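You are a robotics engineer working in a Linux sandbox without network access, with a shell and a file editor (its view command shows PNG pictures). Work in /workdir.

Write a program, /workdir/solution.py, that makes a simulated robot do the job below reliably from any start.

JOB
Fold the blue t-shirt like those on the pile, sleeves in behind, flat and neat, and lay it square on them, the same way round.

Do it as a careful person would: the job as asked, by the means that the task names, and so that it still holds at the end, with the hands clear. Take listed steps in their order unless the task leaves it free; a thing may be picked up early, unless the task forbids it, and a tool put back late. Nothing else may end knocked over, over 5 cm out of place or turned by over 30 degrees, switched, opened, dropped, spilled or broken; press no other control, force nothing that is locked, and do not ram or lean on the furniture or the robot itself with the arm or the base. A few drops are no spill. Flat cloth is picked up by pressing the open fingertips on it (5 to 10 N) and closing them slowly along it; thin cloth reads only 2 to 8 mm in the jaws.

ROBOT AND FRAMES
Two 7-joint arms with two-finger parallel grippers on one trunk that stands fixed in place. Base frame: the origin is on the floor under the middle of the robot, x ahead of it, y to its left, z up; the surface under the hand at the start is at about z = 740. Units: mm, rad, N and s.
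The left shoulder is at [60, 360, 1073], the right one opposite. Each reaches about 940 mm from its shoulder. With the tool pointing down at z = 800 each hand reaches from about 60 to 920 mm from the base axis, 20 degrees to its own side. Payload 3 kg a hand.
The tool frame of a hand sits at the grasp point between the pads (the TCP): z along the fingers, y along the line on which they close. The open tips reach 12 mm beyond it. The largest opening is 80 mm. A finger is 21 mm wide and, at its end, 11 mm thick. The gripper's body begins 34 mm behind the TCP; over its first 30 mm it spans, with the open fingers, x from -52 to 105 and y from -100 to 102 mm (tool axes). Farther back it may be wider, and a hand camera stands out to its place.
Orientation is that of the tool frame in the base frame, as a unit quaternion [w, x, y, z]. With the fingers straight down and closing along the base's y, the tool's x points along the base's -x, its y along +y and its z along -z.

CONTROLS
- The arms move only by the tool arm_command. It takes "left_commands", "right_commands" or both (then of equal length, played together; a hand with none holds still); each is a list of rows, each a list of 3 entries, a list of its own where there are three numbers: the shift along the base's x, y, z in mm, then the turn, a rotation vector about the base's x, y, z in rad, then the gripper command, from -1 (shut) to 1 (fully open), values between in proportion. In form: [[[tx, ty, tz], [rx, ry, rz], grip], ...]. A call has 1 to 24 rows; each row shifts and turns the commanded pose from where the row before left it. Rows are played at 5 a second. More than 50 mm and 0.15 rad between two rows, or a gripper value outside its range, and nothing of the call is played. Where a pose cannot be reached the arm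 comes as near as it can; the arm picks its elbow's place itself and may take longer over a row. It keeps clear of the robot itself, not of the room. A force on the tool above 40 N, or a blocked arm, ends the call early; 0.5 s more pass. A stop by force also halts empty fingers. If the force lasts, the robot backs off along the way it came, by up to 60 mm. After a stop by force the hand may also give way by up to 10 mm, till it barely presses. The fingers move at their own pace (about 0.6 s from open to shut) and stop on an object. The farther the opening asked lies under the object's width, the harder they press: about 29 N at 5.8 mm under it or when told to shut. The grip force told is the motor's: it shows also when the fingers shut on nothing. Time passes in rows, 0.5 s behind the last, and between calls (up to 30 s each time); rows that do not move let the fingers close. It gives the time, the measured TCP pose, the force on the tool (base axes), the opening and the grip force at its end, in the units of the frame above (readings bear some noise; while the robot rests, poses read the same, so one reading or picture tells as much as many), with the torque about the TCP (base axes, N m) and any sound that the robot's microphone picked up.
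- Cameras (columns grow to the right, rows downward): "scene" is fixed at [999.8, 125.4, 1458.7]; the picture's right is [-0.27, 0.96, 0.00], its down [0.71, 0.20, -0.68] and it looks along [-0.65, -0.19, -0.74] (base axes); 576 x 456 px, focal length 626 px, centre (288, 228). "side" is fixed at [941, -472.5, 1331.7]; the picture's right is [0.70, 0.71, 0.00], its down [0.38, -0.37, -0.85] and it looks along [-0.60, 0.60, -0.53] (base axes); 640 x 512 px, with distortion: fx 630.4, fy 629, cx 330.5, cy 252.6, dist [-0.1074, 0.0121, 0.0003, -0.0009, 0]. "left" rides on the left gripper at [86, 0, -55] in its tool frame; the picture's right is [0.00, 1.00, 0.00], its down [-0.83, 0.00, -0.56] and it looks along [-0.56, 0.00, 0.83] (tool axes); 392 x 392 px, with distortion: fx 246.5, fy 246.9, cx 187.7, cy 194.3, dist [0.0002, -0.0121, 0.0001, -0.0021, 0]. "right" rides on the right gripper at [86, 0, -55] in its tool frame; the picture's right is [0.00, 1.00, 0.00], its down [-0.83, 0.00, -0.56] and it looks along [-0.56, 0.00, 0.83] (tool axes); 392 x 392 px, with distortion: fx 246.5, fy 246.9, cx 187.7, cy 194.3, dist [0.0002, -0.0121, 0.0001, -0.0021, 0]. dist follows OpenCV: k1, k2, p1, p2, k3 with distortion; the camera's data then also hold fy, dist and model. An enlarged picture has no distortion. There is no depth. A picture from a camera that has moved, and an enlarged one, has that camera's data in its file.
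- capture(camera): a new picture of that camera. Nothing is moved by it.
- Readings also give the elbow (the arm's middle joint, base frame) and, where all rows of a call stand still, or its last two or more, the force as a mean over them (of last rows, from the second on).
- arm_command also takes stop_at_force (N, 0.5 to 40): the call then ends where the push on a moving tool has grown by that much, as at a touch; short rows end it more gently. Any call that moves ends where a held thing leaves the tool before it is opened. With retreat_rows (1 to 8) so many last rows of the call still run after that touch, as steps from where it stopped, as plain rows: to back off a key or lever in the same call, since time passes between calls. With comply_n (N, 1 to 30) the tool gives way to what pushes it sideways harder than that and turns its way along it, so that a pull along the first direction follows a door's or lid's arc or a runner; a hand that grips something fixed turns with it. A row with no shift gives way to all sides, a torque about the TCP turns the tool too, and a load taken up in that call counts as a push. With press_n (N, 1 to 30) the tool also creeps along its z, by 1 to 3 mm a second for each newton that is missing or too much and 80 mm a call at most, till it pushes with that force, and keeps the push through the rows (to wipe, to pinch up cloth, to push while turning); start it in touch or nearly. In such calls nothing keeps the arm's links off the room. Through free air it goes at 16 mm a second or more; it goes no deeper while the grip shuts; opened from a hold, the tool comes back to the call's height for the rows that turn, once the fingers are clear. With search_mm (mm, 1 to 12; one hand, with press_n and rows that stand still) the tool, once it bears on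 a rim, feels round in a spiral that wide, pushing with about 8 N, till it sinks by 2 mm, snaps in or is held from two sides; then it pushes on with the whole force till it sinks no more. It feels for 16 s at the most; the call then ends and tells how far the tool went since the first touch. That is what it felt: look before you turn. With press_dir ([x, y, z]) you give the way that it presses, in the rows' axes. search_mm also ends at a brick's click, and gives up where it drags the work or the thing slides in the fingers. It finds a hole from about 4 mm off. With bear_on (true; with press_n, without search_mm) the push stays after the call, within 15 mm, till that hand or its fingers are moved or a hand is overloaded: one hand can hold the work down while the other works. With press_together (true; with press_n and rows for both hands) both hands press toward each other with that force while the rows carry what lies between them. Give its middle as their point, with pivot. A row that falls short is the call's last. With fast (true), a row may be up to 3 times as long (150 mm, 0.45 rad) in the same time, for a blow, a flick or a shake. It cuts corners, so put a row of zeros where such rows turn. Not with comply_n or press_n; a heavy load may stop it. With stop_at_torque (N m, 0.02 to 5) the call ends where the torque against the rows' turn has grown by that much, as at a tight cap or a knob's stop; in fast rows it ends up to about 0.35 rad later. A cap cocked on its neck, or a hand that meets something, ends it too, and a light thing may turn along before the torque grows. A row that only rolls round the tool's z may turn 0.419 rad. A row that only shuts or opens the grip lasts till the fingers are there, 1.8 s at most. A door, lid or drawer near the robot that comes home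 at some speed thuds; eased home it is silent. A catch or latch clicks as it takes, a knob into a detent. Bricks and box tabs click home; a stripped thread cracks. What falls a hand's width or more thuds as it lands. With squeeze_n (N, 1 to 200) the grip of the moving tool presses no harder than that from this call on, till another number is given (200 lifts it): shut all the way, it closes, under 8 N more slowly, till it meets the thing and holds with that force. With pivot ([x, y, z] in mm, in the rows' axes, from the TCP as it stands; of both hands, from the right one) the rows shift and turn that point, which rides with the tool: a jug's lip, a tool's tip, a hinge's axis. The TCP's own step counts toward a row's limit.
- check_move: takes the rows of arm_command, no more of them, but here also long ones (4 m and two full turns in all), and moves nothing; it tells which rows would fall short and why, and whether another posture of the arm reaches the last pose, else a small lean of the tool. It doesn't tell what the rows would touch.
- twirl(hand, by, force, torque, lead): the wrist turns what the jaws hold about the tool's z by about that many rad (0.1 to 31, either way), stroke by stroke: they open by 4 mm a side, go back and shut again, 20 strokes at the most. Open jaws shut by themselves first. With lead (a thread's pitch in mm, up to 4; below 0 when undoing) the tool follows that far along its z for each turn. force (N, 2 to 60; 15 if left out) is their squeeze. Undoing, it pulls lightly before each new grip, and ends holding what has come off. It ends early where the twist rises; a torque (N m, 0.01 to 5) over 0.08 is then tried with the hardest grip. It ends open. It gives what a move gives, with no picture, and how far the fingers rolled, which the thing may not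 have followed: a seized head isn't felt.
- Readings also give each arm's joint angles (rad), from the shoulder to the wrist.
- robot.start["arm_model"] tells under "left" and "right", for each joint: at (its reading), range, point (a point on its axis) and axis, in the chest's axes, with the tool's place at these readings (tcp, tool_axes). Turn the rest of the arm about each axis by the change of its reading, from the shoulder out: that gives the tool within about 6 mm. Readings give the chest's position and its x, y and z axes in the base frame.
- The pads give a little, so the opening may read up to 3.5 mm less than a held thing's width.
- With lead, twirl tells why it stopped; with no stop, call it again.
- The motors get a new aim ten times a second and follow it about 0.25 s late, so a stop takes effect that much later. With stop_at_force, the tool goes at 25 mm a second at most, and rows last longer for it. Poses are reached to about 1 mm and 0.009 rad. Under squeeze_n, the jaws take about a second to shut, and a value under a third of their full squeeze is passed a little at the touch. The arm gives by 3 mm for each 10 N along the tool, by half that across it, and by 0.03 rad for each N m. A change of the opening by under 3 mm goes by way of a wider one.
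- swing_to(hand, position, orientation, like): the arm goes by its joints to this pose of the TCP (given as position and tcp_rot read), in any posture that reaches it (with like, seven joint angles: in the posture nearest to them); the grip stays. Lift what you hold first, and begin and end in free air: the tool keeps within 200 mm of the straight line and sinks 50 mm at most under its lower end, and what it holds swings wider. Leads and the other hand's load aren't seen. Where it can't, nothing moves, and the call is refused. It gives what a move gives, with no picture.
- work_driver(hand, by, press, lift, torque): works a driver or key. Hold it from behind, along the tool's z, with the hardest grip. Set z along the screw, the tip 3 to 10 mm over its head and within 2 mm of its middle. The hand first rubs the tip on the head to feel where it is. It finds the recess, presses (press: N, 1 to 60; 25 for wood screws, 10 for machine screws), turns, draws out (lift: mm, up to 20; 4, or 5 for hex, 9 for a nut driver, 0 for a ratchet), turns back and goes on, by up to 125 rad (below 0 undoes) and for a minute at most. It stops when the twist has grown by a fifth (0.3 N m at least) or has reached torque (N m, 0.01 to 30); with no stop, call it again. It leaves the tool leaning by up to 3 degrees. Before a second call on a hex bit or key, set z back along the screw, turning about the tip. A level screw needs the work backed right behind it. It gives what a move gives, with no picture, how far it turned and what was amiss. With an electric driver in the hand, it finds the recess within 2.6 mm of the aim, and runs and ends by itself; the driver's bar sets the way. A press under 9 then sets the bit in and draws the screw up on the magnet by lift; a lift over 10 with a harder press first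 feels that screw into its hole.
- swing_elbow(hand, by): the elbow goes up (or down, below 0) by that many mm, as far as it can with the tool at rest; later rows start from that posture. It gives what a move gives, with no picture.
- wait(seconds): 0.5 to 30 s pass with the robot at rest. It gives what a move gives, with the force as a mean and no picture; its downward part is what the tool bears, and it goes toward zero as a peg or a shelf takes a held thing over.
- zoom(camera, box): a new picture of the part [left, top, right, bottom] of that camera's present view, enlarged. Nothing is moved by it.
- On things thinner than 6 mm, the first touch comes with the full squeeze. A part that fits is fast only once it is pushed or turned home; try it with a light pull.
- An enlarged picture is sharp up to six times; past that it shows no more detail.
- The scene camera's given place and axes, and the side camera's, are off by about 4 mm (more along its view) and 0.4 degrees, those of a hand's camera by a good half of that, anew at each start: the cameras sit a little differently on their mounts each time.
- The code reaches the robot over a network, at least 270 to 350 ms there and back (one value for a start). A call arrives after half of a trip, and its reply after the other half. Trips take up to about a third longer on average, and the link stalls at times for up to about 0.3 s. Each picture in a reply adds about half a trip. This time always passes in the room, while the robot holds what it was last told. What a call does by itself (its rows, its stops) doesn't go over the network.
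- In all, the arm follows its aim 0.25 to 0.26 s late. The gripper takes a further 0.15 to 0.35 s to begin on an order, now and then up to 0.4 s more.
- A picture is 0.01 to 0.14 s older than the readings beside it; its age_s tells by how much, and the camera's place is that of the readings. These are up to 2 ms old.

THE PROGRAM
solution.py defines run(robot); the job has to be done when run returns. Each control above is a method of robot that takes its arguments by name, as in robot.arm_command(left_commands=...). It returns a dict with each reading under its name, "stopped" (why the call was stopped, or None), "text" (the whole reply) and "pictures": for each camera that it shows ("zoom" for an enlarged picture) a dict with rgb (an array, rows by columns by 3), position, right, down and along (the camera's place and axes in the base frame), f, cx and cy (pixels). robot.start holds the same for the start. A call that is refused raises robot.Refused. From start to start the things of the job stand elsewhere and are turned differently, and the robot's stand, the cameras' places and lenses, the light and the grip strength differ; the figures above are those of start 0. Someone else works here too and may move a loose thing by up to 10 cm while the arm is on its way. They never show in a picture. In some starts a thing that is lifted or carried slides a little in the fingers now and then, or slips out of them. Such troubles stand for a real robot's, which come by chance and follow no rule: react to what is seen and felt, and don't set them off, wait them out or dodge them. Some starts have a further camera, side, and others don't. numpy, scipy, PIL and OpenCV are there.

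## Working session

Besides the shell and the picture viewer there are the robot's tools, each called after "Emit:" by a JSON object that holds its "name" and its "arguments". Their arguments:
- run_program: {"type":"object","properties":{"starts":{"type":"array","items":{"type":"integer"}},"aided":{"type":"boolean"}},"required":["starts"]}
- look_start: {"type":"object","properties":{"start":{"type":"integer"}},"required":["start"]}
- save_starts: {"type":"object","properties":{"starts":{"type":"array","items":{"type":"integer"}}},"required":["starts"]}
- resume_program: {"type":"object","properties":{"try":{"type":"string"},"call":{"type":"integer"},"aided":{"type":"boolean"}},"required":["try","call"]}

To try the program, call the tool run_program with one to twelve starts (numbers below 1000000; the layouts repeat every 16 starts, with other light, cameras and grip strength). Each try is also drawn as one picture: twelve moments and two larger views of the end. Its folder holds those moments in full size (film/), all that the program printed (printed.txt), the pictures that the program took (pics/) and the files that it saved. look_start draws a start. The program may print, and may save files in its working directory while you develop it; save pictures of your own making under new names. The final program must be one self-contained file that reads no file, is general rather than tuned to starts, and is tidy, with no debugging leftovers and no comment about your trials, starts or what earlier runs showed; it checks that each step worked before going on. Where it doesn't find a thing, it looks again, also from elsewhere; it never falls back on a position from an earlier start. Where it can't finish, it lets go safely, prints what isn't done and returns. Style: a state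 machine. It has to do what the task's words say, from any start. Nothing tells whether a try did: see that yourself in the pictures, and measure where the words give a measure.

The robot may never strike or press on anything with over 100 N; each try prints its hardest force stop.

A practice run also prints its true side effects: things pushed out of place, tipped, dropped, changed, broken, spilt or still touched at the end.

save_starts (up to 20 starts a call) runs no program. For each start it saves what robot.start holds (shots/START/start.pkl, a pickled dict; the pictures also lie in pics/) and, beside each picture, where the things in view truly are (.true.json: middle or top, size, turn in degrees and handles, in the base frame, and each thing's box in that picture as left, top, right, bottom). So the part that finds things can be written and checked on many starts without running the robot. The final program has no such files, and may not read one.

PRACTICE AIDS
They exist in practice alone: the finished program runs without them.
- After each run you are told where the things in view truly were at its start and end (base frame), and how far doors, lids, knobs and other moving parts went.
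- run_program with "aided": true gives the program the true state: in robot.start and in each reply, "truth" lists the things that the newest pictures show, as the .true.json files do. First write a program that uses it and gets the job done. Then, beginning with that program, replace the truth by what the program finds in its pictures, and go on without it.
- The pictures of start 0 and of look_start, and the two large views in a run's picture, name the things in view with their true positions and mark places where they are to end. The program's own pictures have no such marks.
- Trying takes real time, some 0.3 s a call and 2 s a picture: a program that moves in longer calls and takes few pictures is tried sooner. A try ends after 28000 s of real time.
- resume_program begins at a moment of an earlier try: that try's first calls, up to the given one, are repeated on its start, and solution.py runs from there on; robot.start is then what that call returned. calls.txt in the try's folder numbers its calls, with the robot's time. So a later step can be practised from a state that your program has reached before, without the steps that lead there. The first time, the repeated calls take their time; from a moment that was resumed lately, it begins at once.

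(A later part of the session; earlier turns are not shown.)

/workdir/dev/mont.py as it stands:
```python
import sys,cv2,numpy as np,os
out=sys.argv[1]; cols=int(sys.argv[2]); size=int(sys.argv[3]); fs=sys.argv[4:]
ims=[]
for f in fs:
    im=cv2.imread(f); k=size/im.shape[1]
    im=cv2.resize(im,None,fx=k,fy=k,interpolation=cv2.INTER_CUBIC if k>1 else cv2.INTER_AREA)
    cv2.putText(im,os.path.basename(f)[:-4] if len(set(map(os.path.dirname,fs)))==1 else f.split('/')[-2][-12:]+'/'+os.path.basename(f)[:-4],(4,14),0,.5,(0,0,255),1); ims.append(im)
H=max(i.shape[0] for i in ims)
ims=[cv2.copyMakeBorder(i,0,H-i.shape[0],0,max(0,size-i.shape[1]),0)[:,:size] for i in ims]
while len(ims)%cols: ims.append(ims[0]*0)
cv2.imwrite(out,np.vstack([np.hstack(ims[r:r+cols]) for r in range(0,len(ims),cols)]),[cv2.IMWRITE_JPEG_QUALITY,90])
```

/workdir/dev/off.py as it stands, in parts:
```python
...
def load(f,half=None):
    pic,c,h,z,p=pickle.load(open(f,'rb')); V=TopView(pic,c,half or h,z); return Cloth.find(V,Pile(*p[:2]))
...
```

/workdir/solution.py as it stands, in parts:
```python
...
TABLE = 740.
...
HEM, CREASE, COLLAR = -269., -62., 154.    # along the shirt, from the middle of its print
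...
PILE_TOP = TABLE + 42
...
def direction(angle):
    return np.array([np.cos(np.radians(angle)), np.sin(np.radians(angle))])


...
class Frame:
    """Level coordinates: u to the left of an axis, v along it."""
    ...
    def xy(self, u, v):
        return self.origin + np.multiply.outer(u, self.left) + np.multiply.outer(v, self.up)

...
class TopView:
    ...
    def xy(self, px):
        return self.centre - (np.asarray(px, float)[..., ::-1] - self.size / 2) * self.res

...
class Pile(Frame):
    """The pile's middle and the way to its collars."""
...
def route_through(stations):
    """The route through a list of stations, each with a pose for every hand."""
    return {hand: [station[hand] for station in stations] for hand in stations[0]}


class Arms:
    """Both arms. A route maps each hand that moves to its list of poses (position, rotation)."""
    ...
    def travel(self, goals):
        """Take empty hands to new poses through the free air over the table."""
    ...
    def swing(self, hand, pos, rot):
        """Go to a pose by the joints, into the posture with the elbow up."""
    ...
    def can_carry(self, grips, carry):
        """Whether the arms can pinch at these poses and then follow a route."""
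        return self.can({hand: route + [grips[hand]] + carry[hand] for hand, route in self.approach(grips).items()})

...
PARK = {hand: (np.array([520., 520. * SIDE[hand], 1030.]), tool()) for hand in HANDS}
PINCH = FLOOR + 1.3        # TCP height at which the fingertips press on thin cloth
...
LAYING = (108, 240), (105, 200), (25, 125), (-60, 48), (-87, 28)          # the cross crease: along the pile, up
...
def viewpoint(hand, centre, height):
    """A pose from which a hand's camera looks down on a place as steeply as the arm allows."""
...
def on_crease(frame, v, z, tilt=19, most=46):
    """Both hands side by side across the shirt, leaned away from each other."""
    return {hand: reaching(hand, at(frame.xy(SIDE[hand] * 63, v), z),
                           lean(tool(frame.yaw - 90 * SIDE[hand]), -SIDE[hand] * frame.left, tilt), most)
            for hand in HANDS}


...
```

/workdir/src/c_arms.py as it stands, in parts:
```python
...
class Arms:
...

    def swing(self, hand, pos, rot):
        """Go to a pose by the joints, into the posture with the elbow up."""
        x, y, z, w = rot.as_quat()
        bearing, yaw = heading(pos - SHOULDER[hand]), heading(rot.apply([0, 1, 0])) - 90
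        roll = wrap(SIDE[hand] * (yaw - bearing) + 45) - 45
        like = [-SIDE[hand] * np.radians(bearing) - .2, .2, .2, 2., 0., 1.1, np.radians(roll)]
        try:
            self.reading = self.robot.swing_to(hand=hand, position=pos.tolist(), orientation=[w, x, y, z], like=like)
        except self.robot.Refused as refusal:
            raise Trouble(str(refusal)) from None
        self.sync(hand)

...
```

View /workdir/pics/m.jpg

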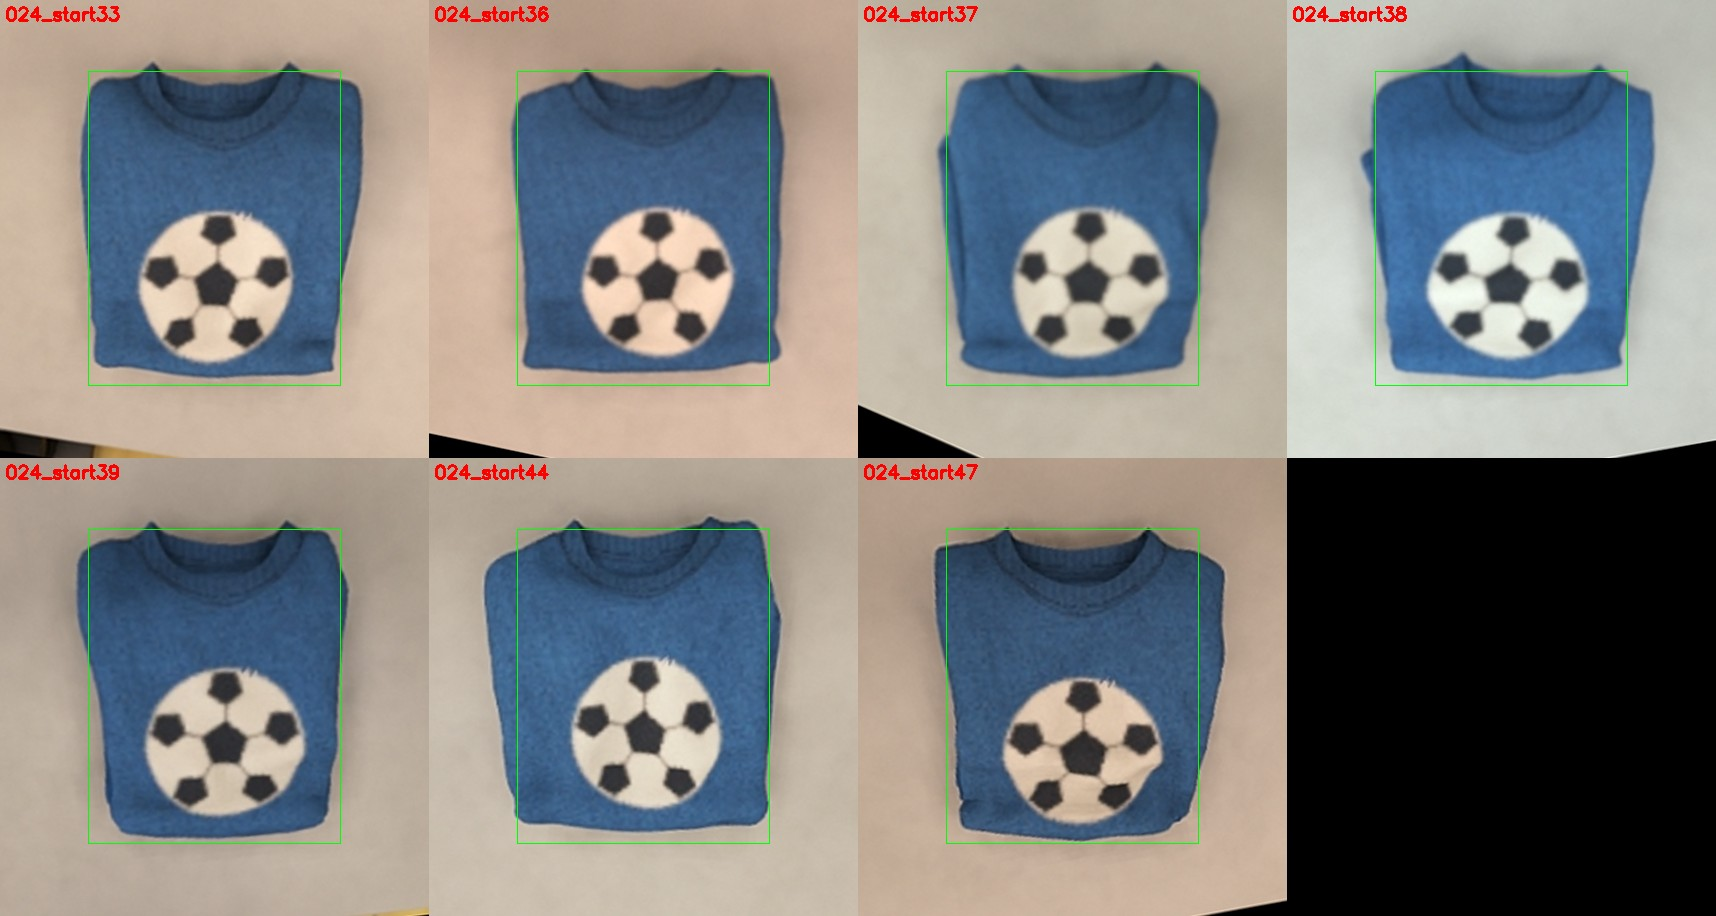

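```bash
cd /workdir; awk '/^PLAN_PILE t=191/,/^PLAN_PILE t=209/' runs/024_start35/log.txt | cut -c1-1200; grep -h "SWING left" runs/02[234]*/log.txt | awk '!s[$3 $4]++' | head -30; awk '/^UNROLL t=133/,/^FOLD_SIDE/' runs/024_start38/log.txt | cut -c1-700; awk '/^FOLD_HALF t=213/,/^HANG/' runs/024_start38/log.txt | cut -c1-300
```

```text
PLAN_PILE t=191
   [195.3 r2] n=7  r:[ 490 -401 1056] e=[ 0.6  1.  -0.4] w=79.9 F=[-0.5, -0.2, 0.2] q=[ 0.  -0.1 -0.1  2.2 -0.   1.4 -0.1] l:[ 521  520 1030] e=[ 1.4  0.3 -0.4] w=79.7 F=[-0.2, -0.2, -0.2] q=[-0.1 -0.1 -0.2  2.3 -0.   0.9 -0.3]
   pile [ 438.9 -404.2] -4.7 0.83 true [([442.0, -407.0, 771.0], -5.0), ([452.0, -409.0, 750.0], -7.0)]
FOLD_HALF t=195
   [197.8 r2] n=3  r:[ 520 -519 1030] e=[-0.2  0.6  0.1] w=79.9 F=[-1.1, 0.1, -0.1] q=[-0.1 -0.1 -0.2  2.3 -0.   0.9 -0.3]
   SWING left [444.3  53.9 940. ] 200.4 [ 0.4 -0.   0.2  2.5  0.6  0.5 -1.4] None
   cannot {'left': [[444.0, 54.0, 940.0], [444.0, 54.0, 802.0], [444.0, 54.0, 755.0], [474.0, 54.0, 863.0], [534.0, 53.0, 988.0], [540.0, -81.0, 1022.0], [546.0, -216.0, 1022.0], [552.0, -350.0, 1022.0], [549.0, -350.0, 982.0], [469.0, -344.0, 907.0], [384.0, -336.0, 830.0], [357.0, -334.0, 810.0]], 'right': [[443.0, -72.0, 950.0], [443.0, -72.0, 802.0], [443.0, -72.0, 755.0], [473.0, -72.0, 863.0], [533.0, -73.0, 988.0], [536.0, -207.0, 1022.0], [539.0, -342.0, 1022.0], [541.0, -476.0, 1022.0], [538.0, -476.0, 982.0], [459.0, -469.0, 907.0], [374.0, -462.0, 830.0], [347.0, -460.0, 810.0]]} left hand would fall short: row 7, 8, 9, 10, 11, 12 (row 7: joint 1 at its end (1 is at the shoulder); short by 73.0 mm and 0.0 rad; another posture of the arm reaches the last pose)
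   cannot {'left': [[444.0, 54.0, 940.0], [444.0, 54.0, 802.0], [444.0, 54.0, 755.0], [474.0, 54.0, 863.0], [534.0, 53.0, 988.0], [540.0, -81.0, 1022.0], [546.0, -216.0, 1022.0], [552.0, -350.0, 1022.0], [549.0, -350.0, 982.0], [469.0, -344.0, 907.0], [384.0, -336.0, 830.0], [357.0, -334.0, 810.0]], 'right': [[443.0, -72.0, 950.0], [443.0, -72.0, 802.0], [443.0, -72.0, 755.0], [473.0, -72.0, 863.0], [533.0, -73.0, 988.0], [536.0, -207.0, 1022.0], [539.0, -342.0, 1022.0], [541.0, -476.0, 1022.0], [538.0, -476.0, 982.0], [459.0, -469.0, 907.0], [374.0, -462.0, 830.0], [347.0, -460.0, 810.0]]} left hand would fall short: row 7, 8, 9, 10, 11, 12 (row 7: joint 1 at its end (1 is at the shoulder); short by 88.0 mm and 0.017 rad; another posture of the arm reaches the last pose)
   cannot {'left': [[444.0, 54.0, 940.0], [444.0, 54.0, 802.0], [444.0, 54.0, 755.0], [474.0, 54.0, 863.0], [534.0, 53.0, 988.0], [540.0, -81.0, 1022.0], [546.0, -216.0, 1022.0], [552.0, -350.0, 1022.0], [549.0, -350.0, 982.0], [469.0, -344.0, 907.0], [384.0, -336.0, 830.0], [357.0, -334.0, 810.0]], 'right': [[443.0, -72.0, 950.0], [443.0, -72.0, 802.0], [443.0, -72.0, 755.0], [473.0, -72.0, 863.0], [533.0, -73.0, 988.0], [536.0, -207.0, 1022.0], [539.0, -342.0, 1022.0], [541.0, -476.0, 1022.0], [538.0, -476.0, 982.0], [459.0, -469.0, 907.0], [374.0, -462.0, 830.0], [347.0, -460.0, 810.0]]} left hand would fall short: row 7, 8, 9, 10, 11, 12 (row 7: joint 1 at its end (1 is at the shoulder); short by 59.0 mm and 0.0 rad; another posture of the arm reaches the last pose)
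TROUBLE the pile is out of reach
   [203.8 r2] n=3  l:[445  53 985] e=[ 0.3 -0.5  0.1] w=36.1 F=[-0.1, -0.5, 0.1] q=[ 0.4 -0.1  0.2  2.5  0.5  0.6 -1.3] r:[ 521 -518 1076] e=[0.7 1.5 0.7] w=36.4 F=[1.1, 1.0, 1.0] q=[-0.1 -0.2 -0.2  2.3 -0.1  1.1 -0.3]
INSPECT t=204
   [206.8 r2] n=7  l:[ 540    0 1226] e=[ 1.7 -0.3  0.5] w=80.0 F=[-0.6, -1.0, 0.3] q=[0.5 0.3 0.2 1.2 0.1 1.8 0.6] r:[ 522 -519 1030] e=[ 1.6  0.6 -0.1] w=79.9 F=[-0.2, 0.1, 1.0] q=[-0.1 -0.1 -0.2  2.3 -0.   0.9 -0.3]
   [209.1 r1] n=2  l:[ 482  -12 1261] e=[ 0.5 -3.1  0.3] w=80.0 F=[0.1, 0.3, -0.1] q=[0.5 0.2 0.2 1.3 0.2 1.9 0.7] r:[ 522 -520 1030] e=[ 1.6  0.5 -0.2] w=79.9 F=[-0.2, -0.1, -0.3] q=[-0.1 -0.1 -0.2  2.3 -0.   0.9 -0.3]
   p10_look area 70979.0 print 5615.0 mid [439.4  -9.2]
CHOOSE t=209
   folds 2 ok ball [505.6 -19.5] 0.5 frame (array([505.5,  -9.7]), np.float64(-0.3)) ext [ -84.9   85.7 -277.9  153.1] mid [-82.6  83.2]
PLAN_PILE t=209
   SWING left [653.5  42.6 940. ] 222.4 [ 0.3  0.5  0.2  1.8  0.3  0.8 -1.4] None
   SWING left [562.   72.8 940. ] 393.5 [ 0.3  0.2  0.2  2.2  0.5  0.6 -1.5] None
   SWING left [563.8 169.3 940. ] 245.4 [-0.2  0.2  0.5  2.3  0.4  0.7 -1.8] None
   SWING left [600.8 133.9 940. ] 223.8 [ 0.1  0.3  0.2  2.1  0.4  0.7 -1.5] None
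   SWING left [ 570.4   32.4 1228.3] 277.5 [0.5 0.3 0.1 1.2 0.1 1.8 0.6] None
   SWING left [568.1 103.8 940. ] 318.3 [ 0.3  0.2  0.1  2.2  0.5  0.6 -1.4] None
   SWING left [524.1 150.6 940. ] 200.3 [-0.2  0.1  0.6  2.4  0.5  0.6 -1.6] None
   SWING left [ 579.1   22.1 1233.6] 176.4 [0.5 0.3 0.1 1.2 0.1 1.7 0.6] None
   SWING left [600.7  85.8 940. ] 209.8 [ 0.3  0.3  0.1  2.1  0.4  0.6 -1.4] None
   SWING left [599.   88.6 940. ] 536.8 [ 0.3  0.3  0.1  2.1  0.4  0.7 -1.5] None
   SWING left [504.8  58.8 940. ] 210.2 [ 0.5  0.1  0.1  2.4  0.5  0.6 -1.5] None
   SWING left [495.6  64.5 940. ] 217.6 [ 0.4  0.1  0.2  2.4  0.5  0.6 -1.6] None
   SWING left [525.4  61.6 940. ] 253.6 [ 0.5  0.2  0.1  2.3  0.5  0.6 -1.4] None
   SWING left [655.4  59.4 940. ] 234.4 [ 0.2  0.5  0.2  1.8  0.3  0.8 -1.4] None
   SWING left [ 538.1    0.  1225.8] 214.3 [0.5 0.3 0.1 1.2 0.1 1.8 0.6] None
   SWING left [504.2  59.6 940. ] 244.8 [ 0.5  0.1  0.   2.4  0.5  0.5 -1.4] None
   SWING left [561.4  46.  940. ] 309.0 [ 0.3  0.3  0.2  2.1  0.4  0.6 -1.4] None
   SWING left [444.3  53.9 940. ] 200.4 [ 0.4 -0.   0.2  2.5  0.6  0.5 -1.4] None
   SWING left [443.9  53.6 940. ] 219.4 [ 0.5 -0.   0.1  2.5  0.6  0.5 -1.4] None
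   SWING left [444.2  53.8 940. ] 238.9 [ 0.5 -0.   0.1  2.5  0.6  0.5 -1.4] None
   SWING left [443.4  53.7 940. ] 260.6 [ 0.5 -0.   0.1  2.5  0.6  0.5 -1.4] None
   SWING left [444.2  54.  940. ] 280.4 [ 0.5 -0.   0.1  2.5  0.6  0.5 -1.4] None
   SWING left [443.3  54.  940. ] 299.5 [ 0.5 -0.   0.1  2.5  0.6  0.5 -1.4] None
   SWING left [444.1  53.6 940. ] 318.4 [ 0.5 -0.   0.1  2.5  0.6  0.5 -1.4] None
   SWING left [444.1  53.8 940. ] 338.1 [ 0.6 -0.   0.1  2.5  0.6  0.5 -1.4] None
   SWING left [444.   53.8 940. ] 358.1 [ 0.6 -0.   0.1  2.5  0.6  0.5 -1.4] None
   SWING left [443.8  54.  940. ] 376.7 [ 0.6 -0.   0.1  2.5  0.6  0.5 -1.4] None
   SWING left [443.9  53.8 940. ] 395.1 [ 0.6 -0.   0.1  2.5  0.6  0.5 -1.4] None
   SWING left [443.4  53.9 940. ] 415.2 [ 0.6 -0.   0.1  2.5  0.6  0.5 -1.4] None
   SWING left [444.1  53.9 940. ] 436.5 [ 0.5 -0.   0.1  2.5  0.6  0.5 -1.4] None
UNROLL t=133
   [136.8 r2] n=8  l:[382 202 803] e=[-0.3  0.5 -1.2] w=49.8 F=[0.0, -0.8, 0.8] q=[ 0.4  0.1  0.1  2.8 -0.   0.2  0.6] r:[397 -23 809] e=[-2.7 -1.5  5.3] w=49.3 F=[-1.8, -0.3, 1.3] q=[ 0.1  0.4  0.6  2.4 -0.5  0.4  1.1]
   [140.5 r24] n=13  l:[280 194 759] e=[-0.2  0.7 -1.3] w=49.8 F=[-0.6, 0.0, 0.1] q=[ 0.6  0.3  0.   3.   0.  -0.1  0.7] r:[297 -34 760] e=[-0.9 -3.5  0.5] w=49.3 F=[-0.9, -0.1, 0.0] q=[ 0.4  0.4  0.3  2.6 -0.8  0.2  1.4]
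   [143.5 r19] n=3  l:[280 195 796] e=[0. 0. 0.] w=49.8 F=[-0.1, -0.7, 0.1] q=[ 1.4  0.1 -0.5  3.   0.7  0.1  0.2] r:[297 -33 807] e=[0. 0. 0.] w=49.3 F=[-0.3, 0.0, 0.9] q=[ 0.2  0.3  0.6  2.7 -0.5  0.3  1.2] left hand out of reach, approached as far as the arm can:row 3 (row 3: joint 4 at its end (1 is at the shoulder); short by 7.0 mm and 0.0 rad)
TROUBLE a pose was out of reach
   [147.5 r3] n=3  l:[279 195 842] e=[-0.3  0.   0.6] w=35.7 F=[0.0, 0.9, 1.5] q=[ 2.7  1.  -1.6  3.   1.4  1.  -0.2] r:[297 -32 851] e=[-0.4  1.2 -0.4] w=35.6 F=[-0.5, -1.1, 0.5] q=[ 0.1  0.1  0.8  2.7 -0.1  0.4  1. ]
INSPECT t=148
   [150.8 r3] n=7  l:[ 587   91 1220] e=[ 2.5 -0.8 -0.9] w=79.8 F=[-0.1, 0.7, 0.1] q=[ 1.2  0.7 -1.3  1.1  0.7  2.1  0.1] r:[ 522 -516 1026] e=[ 2.4  4.3 -4.3] w=80.1 F=[0.5, -0.1, 0.6] q=[-0.4 -0.1  0.1  2.3  0.   0.9 -0.3]
   SWING left [ 584.2   91.5 1221.1] 154.2 [0.4 0.3 0.1 1.2 0.1 1.9 0.5] None
   [156.8 r2] n=2  l:[ 543  115 1255] e=[-1.1  0.7 -1.5] w=79.8 F=[0.1, -0.2, -0.2] q=[0.4 0.2 0.1 1.3 0.1 2.  0.5] r:[ 523 -516 1025] e=[ 2.8  3.5 -5.4] w=80.1 F=[-0.5, -0.3, -1.1] q=[-0.4 -0.1  0.1  2.3  0.   0.9 -0.3]
   p08_look area 142273.0 print 5817.0 mid [486.1 102.4]
CHOOSE t=157
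   folds 0 ok ball [533.  104.5] 7.9 frame (array([532.3, 110. ]), np.float64(7.9)) ext [-232.2  224.  -261.9  158.5] mid [-219.   212.3]
FOLD_SIDE t=157
FOLD_HALF t=213
   [216.0 r2] n=4  r:[ 521 -516 1031] e=[0.6 4.  0.6] w=79.9 F=[-0.6, -0.6, 0.1] q=[-0.7 -0.1  0.4  2.3  0.1  0.9 -0.4]
   SWING left [466.9 158.9 940. ] 219.4 [ 0.3 -0.1  0.1  2.6  0.6  0.5 -1.5] None
   cannot {'left': [[467.0, 159.0, 940.0], [467.0, 159.0, 802.0], [467.0, 159.0, 755.0], [497.0, 163.0, 863.0], [556.0, 172.0, 988.0], [585.0, 27.0, 1022.0], [614.0, -120.0, 1022.0], [642.0, -267.0, 1022.0], [639.0, -266.0, 982.0], [561.0, -252.0, 907.0], [477.0, -236.0, 830.0], [451.0, -232.0, 810.
   cannot {'left': [[467.0, 159.0, 940.0], [467.0, 159.0, 802.0], [467.0, 159.0, 755.0], [497.0, 163.0, 863.0], [556.0, 172.0, 988.0], [585.0, 27.0, 1022.0], [614.0, -120.0, 1022.0], [642.0, -267.0, 1022.0], [639.0, -266.0, 982.0], [561.0, -252.0, 907.0], [477.0, -236.0, 830.0], [451.0, -232.0, 810.
   [223.3 r2] n=8  l:[466 158 801] e=[-1.2 -0.6 -1.7] w=49.3 F=[0.0, 0.4, -0.5] q=[ 0.3  0.3  0.2  2.5  1.3  0.3 -2.2] r:[486  36 801] e=[ 1.1  1.4 -1.3] w=49.7 F=[-0.5, -0.5, -0.2] q=[ 0.1  0.6  0.6  2.2  0.3  0.2 -1.4]
   [224.9 r13] n=4  l:[468 159 759] e=[ 0.7 -0.1  3.6] w=49.3 F=[-1.9, 0.0, 10.1] q=[ 0.3  0.5  0.2  2.4  1.5  0.2 -2.4] r:[487  37 759] e=[1.7 2.9 3.7] w=49.7 F=[0.0, -0.7, 11.8] q=[ 0.2  0.7  0.5  2.2  0.2  0.1 -1.4]
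   [226.9 r25] n=3  l:[467 159 764] e=[ 0.1  0.  -0. ] w=4.8 F=[0.0, 0.4, 0.6] q=[ 0.3  0.4  0.2  2.4  1.5  0.2 -2.4] r:[486  36 763] e=[ 0.8  1.6 -1.4] w=6.3 F=[-0.5, 0.3, 0.1] q=[ 0.1  0.7  0.5  2.2  0.2  0.1 -1.4]
   [231.4 r75] n=18  l:[ 644 -268 1024] e=[ 1.6 -0.7  1.8] w=4.3 F=[-0.4, -0.5, -0.4] q=[ 0.7  0.9  0.2  1.   0.3  0.9 -1.2] r:[ 619 -388 1022] e=[-0.6  2.5 -0.5] w=6.2 F=[-0.3, 0.7, -0.3] q=[-0.4  0.1  0.3  2.1  0.5  1.  -1.8]
   [234.6 r56] n=11  l:[ 450 -232  810] e=[-1.  -0.6  0. ] w=4.5 F=[0.5, -0.1, 1.9] q=[ 0.7  0.8  0.3  1.8  0.4  0.4 -1.2] r:[ 427 -355  811] e=[-0.7  0.7  0.9] w=6.3 F=[0.0, 0.3, 1.6] q=[-0.4  0.1  0.4  2.7  1.1  0.4 -2.5]
   [236.9 r26] n=3  l:[ 451 -231  854] e=[ 0.2  0.1 -0.5] w=36.5 F=[0.8, -0.8, -0.2] q=[ 0.7  0.7  0.2  1.8  0.4  0.4 -1.2] r:[ 426 -353  855] e=[-1.3  2.5  0. ] w=36.7 F=[-0.1, -0.4, -0.5] q=[-0.4 -0.   0.4  2.8  1.   0.5 -2.3]
CHECK_STACK t=237
   [240.3 r2] n=9  r:[ 574 -309 1058] e=[-1.5  0.4  0.7] w=79.8 F=[0.7, 0.2, -0.5] q=[-0.5  0.2  0.6  1.9 -0.1  1.5  0.1] l:[ 519  515 1031] e=[-1.2 -4.9  0.9] w=80.1 F=[-0.1, -0.8, -0.4] q=[-0.  -0.1 -0.3  2.3 -0.1  0.9 -0.3]
   p11_packet score 0.73 off [-9.4  5.5] -5.4 astray 378
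HANG t=240
```

```bash
cd /workdir; ls dev shots | head -80; python3 - <<'E'
import pickle,glob,numpy as np
f=sorted(glob.glob('shots/*/start.pkl'))[0]; s=pickle.load(open(f,'rb'))
for h in('left','right'):
    m=s['arm_model'][h]
    print(h, m if not isinstance(m,dict) else {k:v for k,v in m.items()})
E
```

```text
dev:
base.py
cfg.py
e1.py
e2.py
e3.py
e4.py
e5.py
e6.py
e7.py
e8.py
k1.py
k2.py
k3.py
k4.py
k5.py
mk.sh
mock.py
mont.py
o.py
off.py
ortho0.py
ortho1.py
per.py
pk.py
sheet.py
side.py
src014
src018
src022
strip.py
sum.sh
t1.py
t10.py
t2.py
t20.py
t21.py
t3.py
t4.py
t5.py
t6.py
t7.py
t8.py
t9.py
top.pkl
wrap.py

shots:
0
1
10
11
12
13
14
15
2
3
4
5
6
7
8
9
left {'at': [0.29182, -0.23771, 0.12287, 2.27137, 0.03229, 1.10654, 0.39671], 'range': [[-2.86234, 2.86234], [-1.72788, 1.72788], [-2.86234, 2.86234], [0.10472, 3.03687], [-2.86234, 2.86234], [-0.57596, 3.12414], [-3.64774, 2.07694]], 'point': [[60.0, 360.0, 0.0], [60.0, 360.0, 0.0], [-11.3, 381.4, 307.1], [62.0, 348.8, 326.4], [411.7, 199.4, 228.2], [411.7, 199.4, 228.2], [492.9, 165.4, 121.2]], 'axis': [[0.0, 0.0, -1.0], [0.2877, 0.9577, 0.0], [0.2256, -0.0678, -0.9719], [0.3996, 0.9162, 0.0289], [-0.8247, 0.3456, 0.4477], [0.3865, 0.9223, 0.0], [-0.0001, 0.0, 1.0]], 'slides': [False, False, False, False, False, False, False], 'tcp': [492.9, 165.4, 21.2], 'tool_axes': [[-1.0, 0.0001, -0.0001], [0.0001, 1.0, 0.0], [0.0001, 0.0, -1.0]]}
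right {'at': [0.17261, -0.17575, 0.09477, 2.38883, 0.02077, 0.92782, 0.2536], 'range': [[-2.86234, 2.86234], [-1.72788, 1.72788], [-2.86234, 2.86234], [0.10472, 3.03687], [-2.86234, 2.86234], [-0.57596, 3.12414], [-3.64774, 2.07694]], 'point': [[60.0, -360.0, 0.0], [60.0, -360.0, 0.0], [5.5, -369.5, 311.1], [83.9, -347.9, 325.5], [428.8, -256.7, 161.3], [428.8, -256.7, 161.3], [514.0, -234.7, 54.3]], 'axis': [[0.0, 0.0, 1.0], [-0.1718, 0.9851, 0.0], [-0.1723, -0.0301, 0.9846], [-0.2628, 0.9647, -0.0165], [0.7748, 0.2008, -0.5995], [-0.2509, 0.968, 0.0], [0.0001, 0.0, -1.0]], 'slides': [False, False, False, False, False, False, False], 'tcp': [514.0, -234.7, -45.7], 'tool_axes': [[-1.0, 0.0001, -0.0001], [0.0001, 1.0, 0.0], [0.0001, 0.0, -1.0]]}
```

```bash
cd /workdir; cat > dev/k6.py <<'E'


def run(robot):
    arms = Arms(robot); out = open('log.txt', 'w')
    piles = [Pile([x, y], direction(a)) for x, y, a in ((439, -404, -5), (552, -388, 24), (524, -310, -11), (397, -427, -7), (533, -274, -11), (470, -370, -17), (490, -400, 17), (633, -274, 3))]
    for x in (500, 530, 560, 600):
        for y, a in ((-20, -5), (40, 5), (100, 8), (150, -6)):
            frame = Frame([x, y], direction(a))
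            arms.travel({'right': PARK['right'], 'left': viewpoint('left', np.array([x - 60., y]), 560)})
            arms.swing('left', *on_crease(frame, CREASE, TABLE + 200)['left'])
            res = []
            for far in (90, 140, 190):
                r = ''
                for pile in piles:
                    lifted, above = frame.xy(0, CREASE + far), pile.xy(0, LAYING[0][0])
                    stations = [(frame, CREASE + far / 3, PINCH + 110), (frame, CREASE + far, PINCH + 235)]
                    stations += [(Frame(lifted + f * (above - lifted), frame.up + f * (pile.up - frame.up)), 0, PILE_TOP + LAYING[0][1]) for f in (1 / 3, 2 / 3)]
                    stations += [(pile, v, PILE_TOP + height) for v, height in LAYING]
                    r += '+' if arms.can_carry(on_crease(frame, CREASE, PINCH + 2), route_through([on_crease(*s) for s in stations])) else '-'
                res.append(r)
            print(x, y, np.round(arms.reading['left_joint angles'], 1), *res, file=out, flush=True)
    arms.travel(PARK)
E
cat src/*.py dev/k6.py > solution.py
```

```text
(no output)
```

Emit:
{"name": "run_program", "arguments": {"starts": [3], "aided": true}}

```text
start 3: the program ran to its end; ended at 267 s after 417 calls; force stops 0; side effects: none; picture: runs/025_start3/film.png
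truly, at the start (base frame, mm): blue t-shirt middle [477.0, -76.0, 762.0]; folded blue t-shirt middle [442.0, -407.0, 771.0], turned -95.0 degrees; folded blue t-shirt middle [452.0, -409.0, 750.0], turned -97.0 degrees
truly, at the end (base frame, mm): blue t-shirt middle [477.0, -76.0, 762.0]; folded blue t-shirt middle [442.0, -407.0, 771.0], turned -95.0 degrees; folded blue t-shirt middle [452.0, -409.0, 750.0], turned -97.0 degrees
```

```bash
cd /workdir; cat runs/025*/log.txt
```

```text
500 -20 [ 0.5 -0.   0.2  2.5  0.6  0.5 -1.5] -++-+-++ -++-+-++ -++-+-++
500 40 [ 0.4 -0.1  0.2  2.6  0.6  0.5 -1.4] -------- -------- --------
500 100 [ 0.2 -0.2  0.3  2.7  0.7  0.5 -1.5] -------- -------- --------
500 150 [-0.1 -0.2  0.4  2.7  0.6  0.7 -1.9] ++++++-+ ++++++++ ++++++++
530 -20 [ 0.4  0.1  0.2  2.4  0.5  0.6 -1.5] ++++++++ ++++++++ ++++++++
530 40 [ 0.3 -0.   0.2  2.5  0.6  0.5 -1.4] -------- -------- --------
530 100 [ 0.3 -0.1  0.1  2.6  0.6  0.5 -1.5] -------- -------- --------
530 150 [-0.  -0.1  0.3  2.6  0.6  0.7 -1.9] ++++++++ ++++++++ ++++++++
560 -20 [ 0.4  0.1  0.2  2.3  0.5  0.6 -1.5] ++++++++ ++++++++ ++++++++
560 40 [ 0.5  0.   0.   2.5  0.6  0.5 -1.4] ++++++++ ++++++++ ++++++++
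560 100 [ 0.3 -0.   0.1  2.6  0.6  0.5 -1.5] -------- -------- --------
560 150 [ 0.3 -0.  -0.1  2.5  0.5  0.7 -1.8] ++++++++ ++++++++ ++++++++
600 -20 [ 0.3  0.2  0.2  2.2  0.4  0.6 -1.5] ++++++++ ++++++++ ++++++++
600 40 [ 0.4  0.1  0.1  2.3  0.5  0.6 -1.4] ++++++++ ++++++++ ++++++++
600 100 [ 0.2  0.1  0.1  2.4  0.5  0.6 -1.5] ++++++++ ++++++++ ++++++++
600 150 [-0.1  0.1  0.3  2.4  0.5  0.7 -1.8] ++++++++ ++++++++ ++++++++
```

```bash
cd /workdir; python3 - <<'E'
s=open('src/c_arms.py').read()
s=s.replace('''    def swing(self, hand, pos, rot):
        """Go to a pose by the joints, into the posture with the elbow up."""''','''    def swing(self, hand, pos, rot, twist=.2):
        """Go to a pose by the joints, into the posture with the elbow up and the upper arm so twisted."""''')
s=s.replace("np.radians(bearing) - .2, .2, .2, 2.,","np.radians(bearing) - twist, .2, twist, 2.,")
open('src/c_arms.py','w').write(s)
E
cat > dev/k6.py <<'E'


def run(robot):
    arms = Arms(robot); out = open('log.txt', 'w')
    piles = [Pile([x, y], direction(a)) for x, y, a in ((439, -404, -5), (552, -388, 24), (524, -310, -11), (397, -427, -7))]
    for x in (500, 530, 560, 590, 700):
        for y, a in ((-20, -5), (40, 5), (100, 8), (70, -6), (140, 8)):
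            frame = Frame([x, y], direction(a))
            res = []
            for twist in (.7, 1.2, -.5):
                arms.travel({'right': PARK['right'], 'left': viewpoint('left', np.array([x - 60., y]), 560)})
                arms.swing('left', *on_crease(frame, CREASE, TABLE + 200)['left'], twist)
                r = ''; far = 90
                for pile in piles:
                    lifted, above = frame.xy(0, CREASE + far), pile.xy(0, LAYING[0][0])
                    stations = [(frame, CREASE + far / 3, PINCH + 110), (frame, CREASE + far, PINCH + 235)]
                    stations += [(Frame(lifted + f * (above - lifted), frame.up + f * (pile.up - frame.up)), 0, PILE_TOP + LAYING[0][1]) for f in (1 / 3, 2 / 3)]
                    stations += [(pile, v, PILE_TOP + height) for v, height in LAYING]
                    r += '+' if arms.can_carry(on_crease(frame, CREASE, PINCH + 2), route_through([on_crease(*s) for s in stations])) else '-'
                res += [np.round(arms.reading['left_joint angles'][:3], 1), r]
            print(x, y, *res, file=out, flush=True)
    arms.travel(PARK)
E
cat src/*.py dev/k6.py > solution.py
```

```text
(no output)
```

Emit:
{"name": "run_program", "arguments": {"starts": [3], "aided": true}}

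```text
start 3: the program ran to its end; ended at 607 s after 452 calls; force stops 0; side effects: none; picture: runs/026_start3/film.png
truly, at the start (base frame, mm): blue t-shirt middle [477.0, -76.0, 762.0]; folded blue t-shirt middle [442.0, -407.0, 771.0], turned -95.0 degrees; folded blue t-shirt middle [452.0, -409.0, 750.0], turned -97.0 degrees
truly, at the end (base frame, mm): blue t-shirt middle [477.0, -76.0, 762.0]; folded blue t-shirt middle [442.0, -407.0, 771.0], turned -95.0 degrees; folded blue t-shirt middle [452.0, -409.0, 750.0], turned -97.0 degrees
```

```bash
cd /workdir; cat runs/026*/log.txt
```

```text
500 -20 [0.3 0.  0.3] -++- [0.2 0.  0.4] -++- [0.6 0.  0.1] ----
500 40 [ 0.5 -0.1  0.1] ---- [ 0.  -0.1  0.6] ---- [ 0.4 -0.1  0.2] ----
500 100 [ 0.2 -0.2  0.3] ---- [-0.  -0.2  0.5] ---- [ 0.3 -0.2  0.2] ----
500 70 [ 0.2 -0.1  0.2] ---- [-0.  -0.1  0.5] ---- [ 0.4 -0.1  0.1] ----
500 140 [ 0.1 -0.2  0.3] ---- [-0.  -0.3  0.4] ---- [ 0.4 -0.2  0. ] ----
530 -20 [0.3 0.1 0.3] ++++ [-0.2  0.1  0.8] ++++ [0.5 0.1 0.1] ++++
530 40 [ 0.4 -0.   0.2] ---- [ 0.2 -0.   0.4] ---- [ 0.4 -0.   0.2] ----
530 100 [ 0.2 -0.1  0.2] ---- [-0.  -0.1  0.5] ---- [ 0.3 -0.1  0.1] ----
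530 70 [ 0.1 -0.   0.3] ---- [-1.3  0.4  1.7] ++++ [ 0.7 -0.  -0.3] ----
530 140 [ 0.1 -0.2  0.2] ---- [-0.1 -0.2  0.4] ---- [ 0.4 -0.2 -0. ] ----
560 -20 [0.3 0.1 0.3] ++++ [-0.   0.1  0.6] ++++ [ 0.6  0.1 -0. ] ++++
560 40 [ 0.5  0.  -0. ] ++++ [0.  0.  0.5] ++++ [0.5 0.  0. ] ++++
560 100 [ 0.5 -0.  -0.1] ---- [-0.2 -0.1  0.6] ---- [ 0.6 -0.  -0.2] ----
560 70 [-0.6  0.   1. ] ++++ [-0.6  0.1  1. ] ++++ [0.3 0.  0.1] ++++
560 140 [ 0.2 -0.1  0.1] ---- [-0.2 -0.1  0.6] ---- [ 0.3 -0.1  0. ] ----
590 -20 [0.2 0.2 0.3] ++++ [-0.7  0.6  1.3] ++++ [ 0.7  0.2 -0.1] ++++
590 40 [0.3 0.1 0.2] ++++ [-0.2  0.1  0.7] ++++ [0.4 0.1 0.1] ++++
590 100 [0.2 0.  0.1] ++++ [-0.1  0.   0.5] ++++ [0.2 0.  0.1] ++++
590 70 [-0.1  0.1  0.5] ++++ [-0.6  0.2  0.9] ++++ [0.3 0.1 0.1] ++++
590 140 [ 0.3 -0.   0. ] ---- [-0.2 -0.   0.5] ++++ [ 0.3 -0.  -0. ] ----
700 -20 [0.1 0.5 0.4] ++++ [-0.3  0.6  0.8] ++++ [ 0.4  0.4 -0. ] ++++
700 40 [0.2 0.4 0.2] ++++ [-0.6  0.6  1. ] ++++ [ 0.4  0.3 -0. ] ++++
700 100 [0.  0.3 0.3] ++++ [-0.8  0.6  1.1] ++++ [ 0.3  0.3 -0. ] ++++
700 70 [-0.1  0.4  0.4] ++++ [-0.6  0.6  1. ] ++++ [ 0.3  0.4 -0. ] ++++
700 140 [0.  0.3 0.2] ++++ [-0.9  0.6  1.1] ++++ [ 0.3  0.3 -0.1] ++++
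```

```bash
cd /workdir; python3 - <<'E'
s=open('src/c_arms.py').read()
s=s.replace('''    def swing(self, hand, pos, rot, twist=.2):
        """Go to a pose by the joints, into the posture with the elbow up and the upper arm so twisted."""''','''    def swing(self, hand, pos, rot):
        """Go to a pose by the joints, into the posture with the elbow up."""''')
s=s.replace("np.radians(bearing) - twist, .2, twist, 2.,","np.radians(bearing) - .2, .2, .2, 2.,")
open('src/c_arms.py','w').write(s)
E
cat > dev/k6.py <<'E'


def run(robot):
    arms = Arms(robot); out = open('log.txt', 'w')
    piles = [Pile([x, y], direction(a)) for x, y, a in ((439, -404, -5), (552, -388, 24), (524, -310, -11), (397, -427, -7))]
    for x in (500, 530, 560, 590):
        for y, a in ((-20, -5), (40, 5), (100, 8), (140, 8)):
            frame = Frame([x, y], direction(a))
            res = []
            arms.travel({'right': PARK['right'], 'left': viewpoint('left', np.array([x - 60., y]), 560)})
            arms.swing('left', *on_crease(frame, CREASE, TABLE + 125)['left'])
            for far in (90, 140, 190):
                r = ''
                for pile in piles:
                    lifted, above = frame.xy(0, CREASE + far), pile.xy(0, LAYING[0][0])
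                    stations = [(frame, CREASE + far / 3, PINCH + 110), (frame, CREASE + far, PINCH + 235)]
                    stations += [(Frame(lifted + f * (above - lifted), frame.up + f * (pile.up - frame.up)), 0, PILE_TOP + LAYING[0][1]) for f in (1 / 3, 2 / 3)]
                    stations += [(pile, v, PILE_TOP + height) for v, height in LAYING]
                    r += '+' if arms.can_carry(on_crease(frame, CREASE, PINCH + 2), route_through([on_crease(*s) for s in stations])) else '-'
                res += [r]
            print(x, y, np.round(arms.reading['left_joint angles'][:3], 2), *res, file=out, flush=True)
    arms.travel(PARK)
E
cat src/*.py dev/k6.py > solution.py
```

```text
(no output)
```

Emit:
{"name": "run_program", "arguments": {"starts": [3], "aided": true}}

```text
start 3: the program ran to its end; ended at 191 s after 225 calls; force stops 0; side effects: none; picture: runs/027_start3/film.png
truly, at the start (base frame, mm): blue t-shirt middle [477.0, -76.0, 762.0]; folded blue t-shirt middle [442.0, -407.0, 771.0], turned -95.0 degrees; folded blue t-shirt middle [452.0, -409.0, 750.0], turned -97.0 degrees
truly, at the end (base frame, mm): blue t-shirt middle [477.0, -76.0, 762.0]; folded blue t-shirt middle [442.0, -407.0, 771.0], turned -95.0 degrees; folded blue t-shirt middle [452.0, -409.0, 750.0], turned -97.0 degrees
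```

```bash
cd /workdir; cat runs/027*/log.txt
```

```text
500 -20 [0.47 0.19 0.21] ++++ ++++ ++++
500 40 [0.28 0.11 0.36] ++++ ++++ ++++
500 100 [0.18 0.04 0.36] ++++ ++++ ++++
500 140 [-0.02  0.    0.46] ---- ---- ----
530 -20 [0.48 0.24 0.16] ++++ ++++ ++++
530 40 [0.4  0.16 0.19] ++++ ++++ ++++
530 100 [0.01 0.1  0.47] ++++ ++++ ++++
530 140 [-0.1   0.07  0.5 ] ++++ ++++ ++++
560 -20 [0.45 0.3  0.14] ++++ ++++ ++++
560 40 [0.45 0.21 0.1 ] ++++ ++++ ++++
560 100 [0.25 0.16 0.2 ] ++++ ++++ ++++
560 140 [-0.07  0.13  0.43] ++++ ++++ ++++
590 -20 [0.45 0.35 0.1 ] ++++ ++++ ++++
590 40 [0.42 0.27 0.08] ++++ ++++ ++++
590 100 [0.31 0.21 0.11] ++++ ++++ ++++
590 140 [0.18 0.18 0.15] ++++ ++++ ++++
```

```bash
cd /workdir; python3 dev/mont.py pics/m.jpg 6 320 runs/024_start33/p0[1-9]_look.jpg runs/024_start47/p0[1-6]_look.jpg runs/024_start44/p0[1-5]_look.jpg runs/024_start38/p11_packet.jpg runs/024_start38/p1[2-4]_look.jpg; awk '/^LAY_BY_HEM t=91/,/^HANG/' runs/024_start47/log.txt | sed 's/q=\[[^]]*\]//g' | cut -c1-250
```

```text
LAY_BY_HEM t=91
   [95.2 r2] n=8  l:[697 295 800] e=[ 1.4  0.3 -0.7] w=39.8 F=[0.1, -0.8, 2.0]  r:[698  20 803] e=[ 4.8 -0.3  2.7] w=39.9 F=[-0.5, 0.8, 2.5] 
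   [97.0 r8] n=4  l:[697 296 755] e=[1.2 0.7 1.5] w=39.8 F=[-0.1, 0.5, 2.8]  r:[696  20 755] e=[ 1.9 -0.1  1.7] w=39.9 F=[-1.1, -1.5, 1.5] 
   [99.0 r18] n=3  l:[696 296 762] e=[0.5 1.  0.9] w=3.2 F=[-0.2, -2.7, -0.1]  r:[695  21 762] e=[1.6 1.  0.4] w=3.5 F=[0.4, 1.3, -0.2] 
   [102.4 r29] n=8  l:[ 887  267 1207] e=[-1.6  1.4 -3. ] w=3.2 F=[0.3, -1.4, -0.1]  r:[ 888   -8 1213] e=[-0.9  1.4  3.2] w=3.5 F=[0.2, 1.2, -0.5] 
   [104.2 r14] n=7 stopped in row 4 (left hand): the force on the tool changed by as much as was asked; the c l:[ 888  275 1209] e=[0. 0. 0.] w=3.2 F=[-0.6, -4.0, -1.0]  r:[ 887  -17 1212] e=[0. 0. 0.] w=3.5 F=[0.4, 3.6, -0.4] 
   [107.8 r35] n=14  l:[428 271 770] e=[ 1.3 -0.1  3.9] w=3.2 F=[-0.5, -3.6, 0.4]  r:[428 -17 766] e=[ 1.5 -1.9 -0.2] w=3.5 F=[0.2, 3.6, 0.3] 
   [110.5 r18] n=3  l:[426 272 812] e=[-0.1  0.6  1.2] w=36.4 F=[-0.4, -0.3, 0.2]  r:[428 -18 809] e=[ 1.7 -2.8 -1.7] w=36.4 F=[-0.1, -0.1, 0.0] 
INSPECT t=110
   [113.5 r3] n=7  l:[ 594  132 1232] e=[-0.1  3.8  6. ] w=79.7 F=[0.4, 0.1, -0.6]  r:[ 523 -517 1029] e=[ 2.6  2.8 -0.9] w=79.5 F=[0.2, 0.7, -0.2] 
   p05_look area 111497.0 print 5671.0 mid [584.9 129.3]
CHOOSE t=114
   folds 0 REJECTED ball [625.  142.3] 2.5 frame None ext [-206.4  171.6 -221.3  149.5] mid [-189.4  172.9]
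HANG t=114
```

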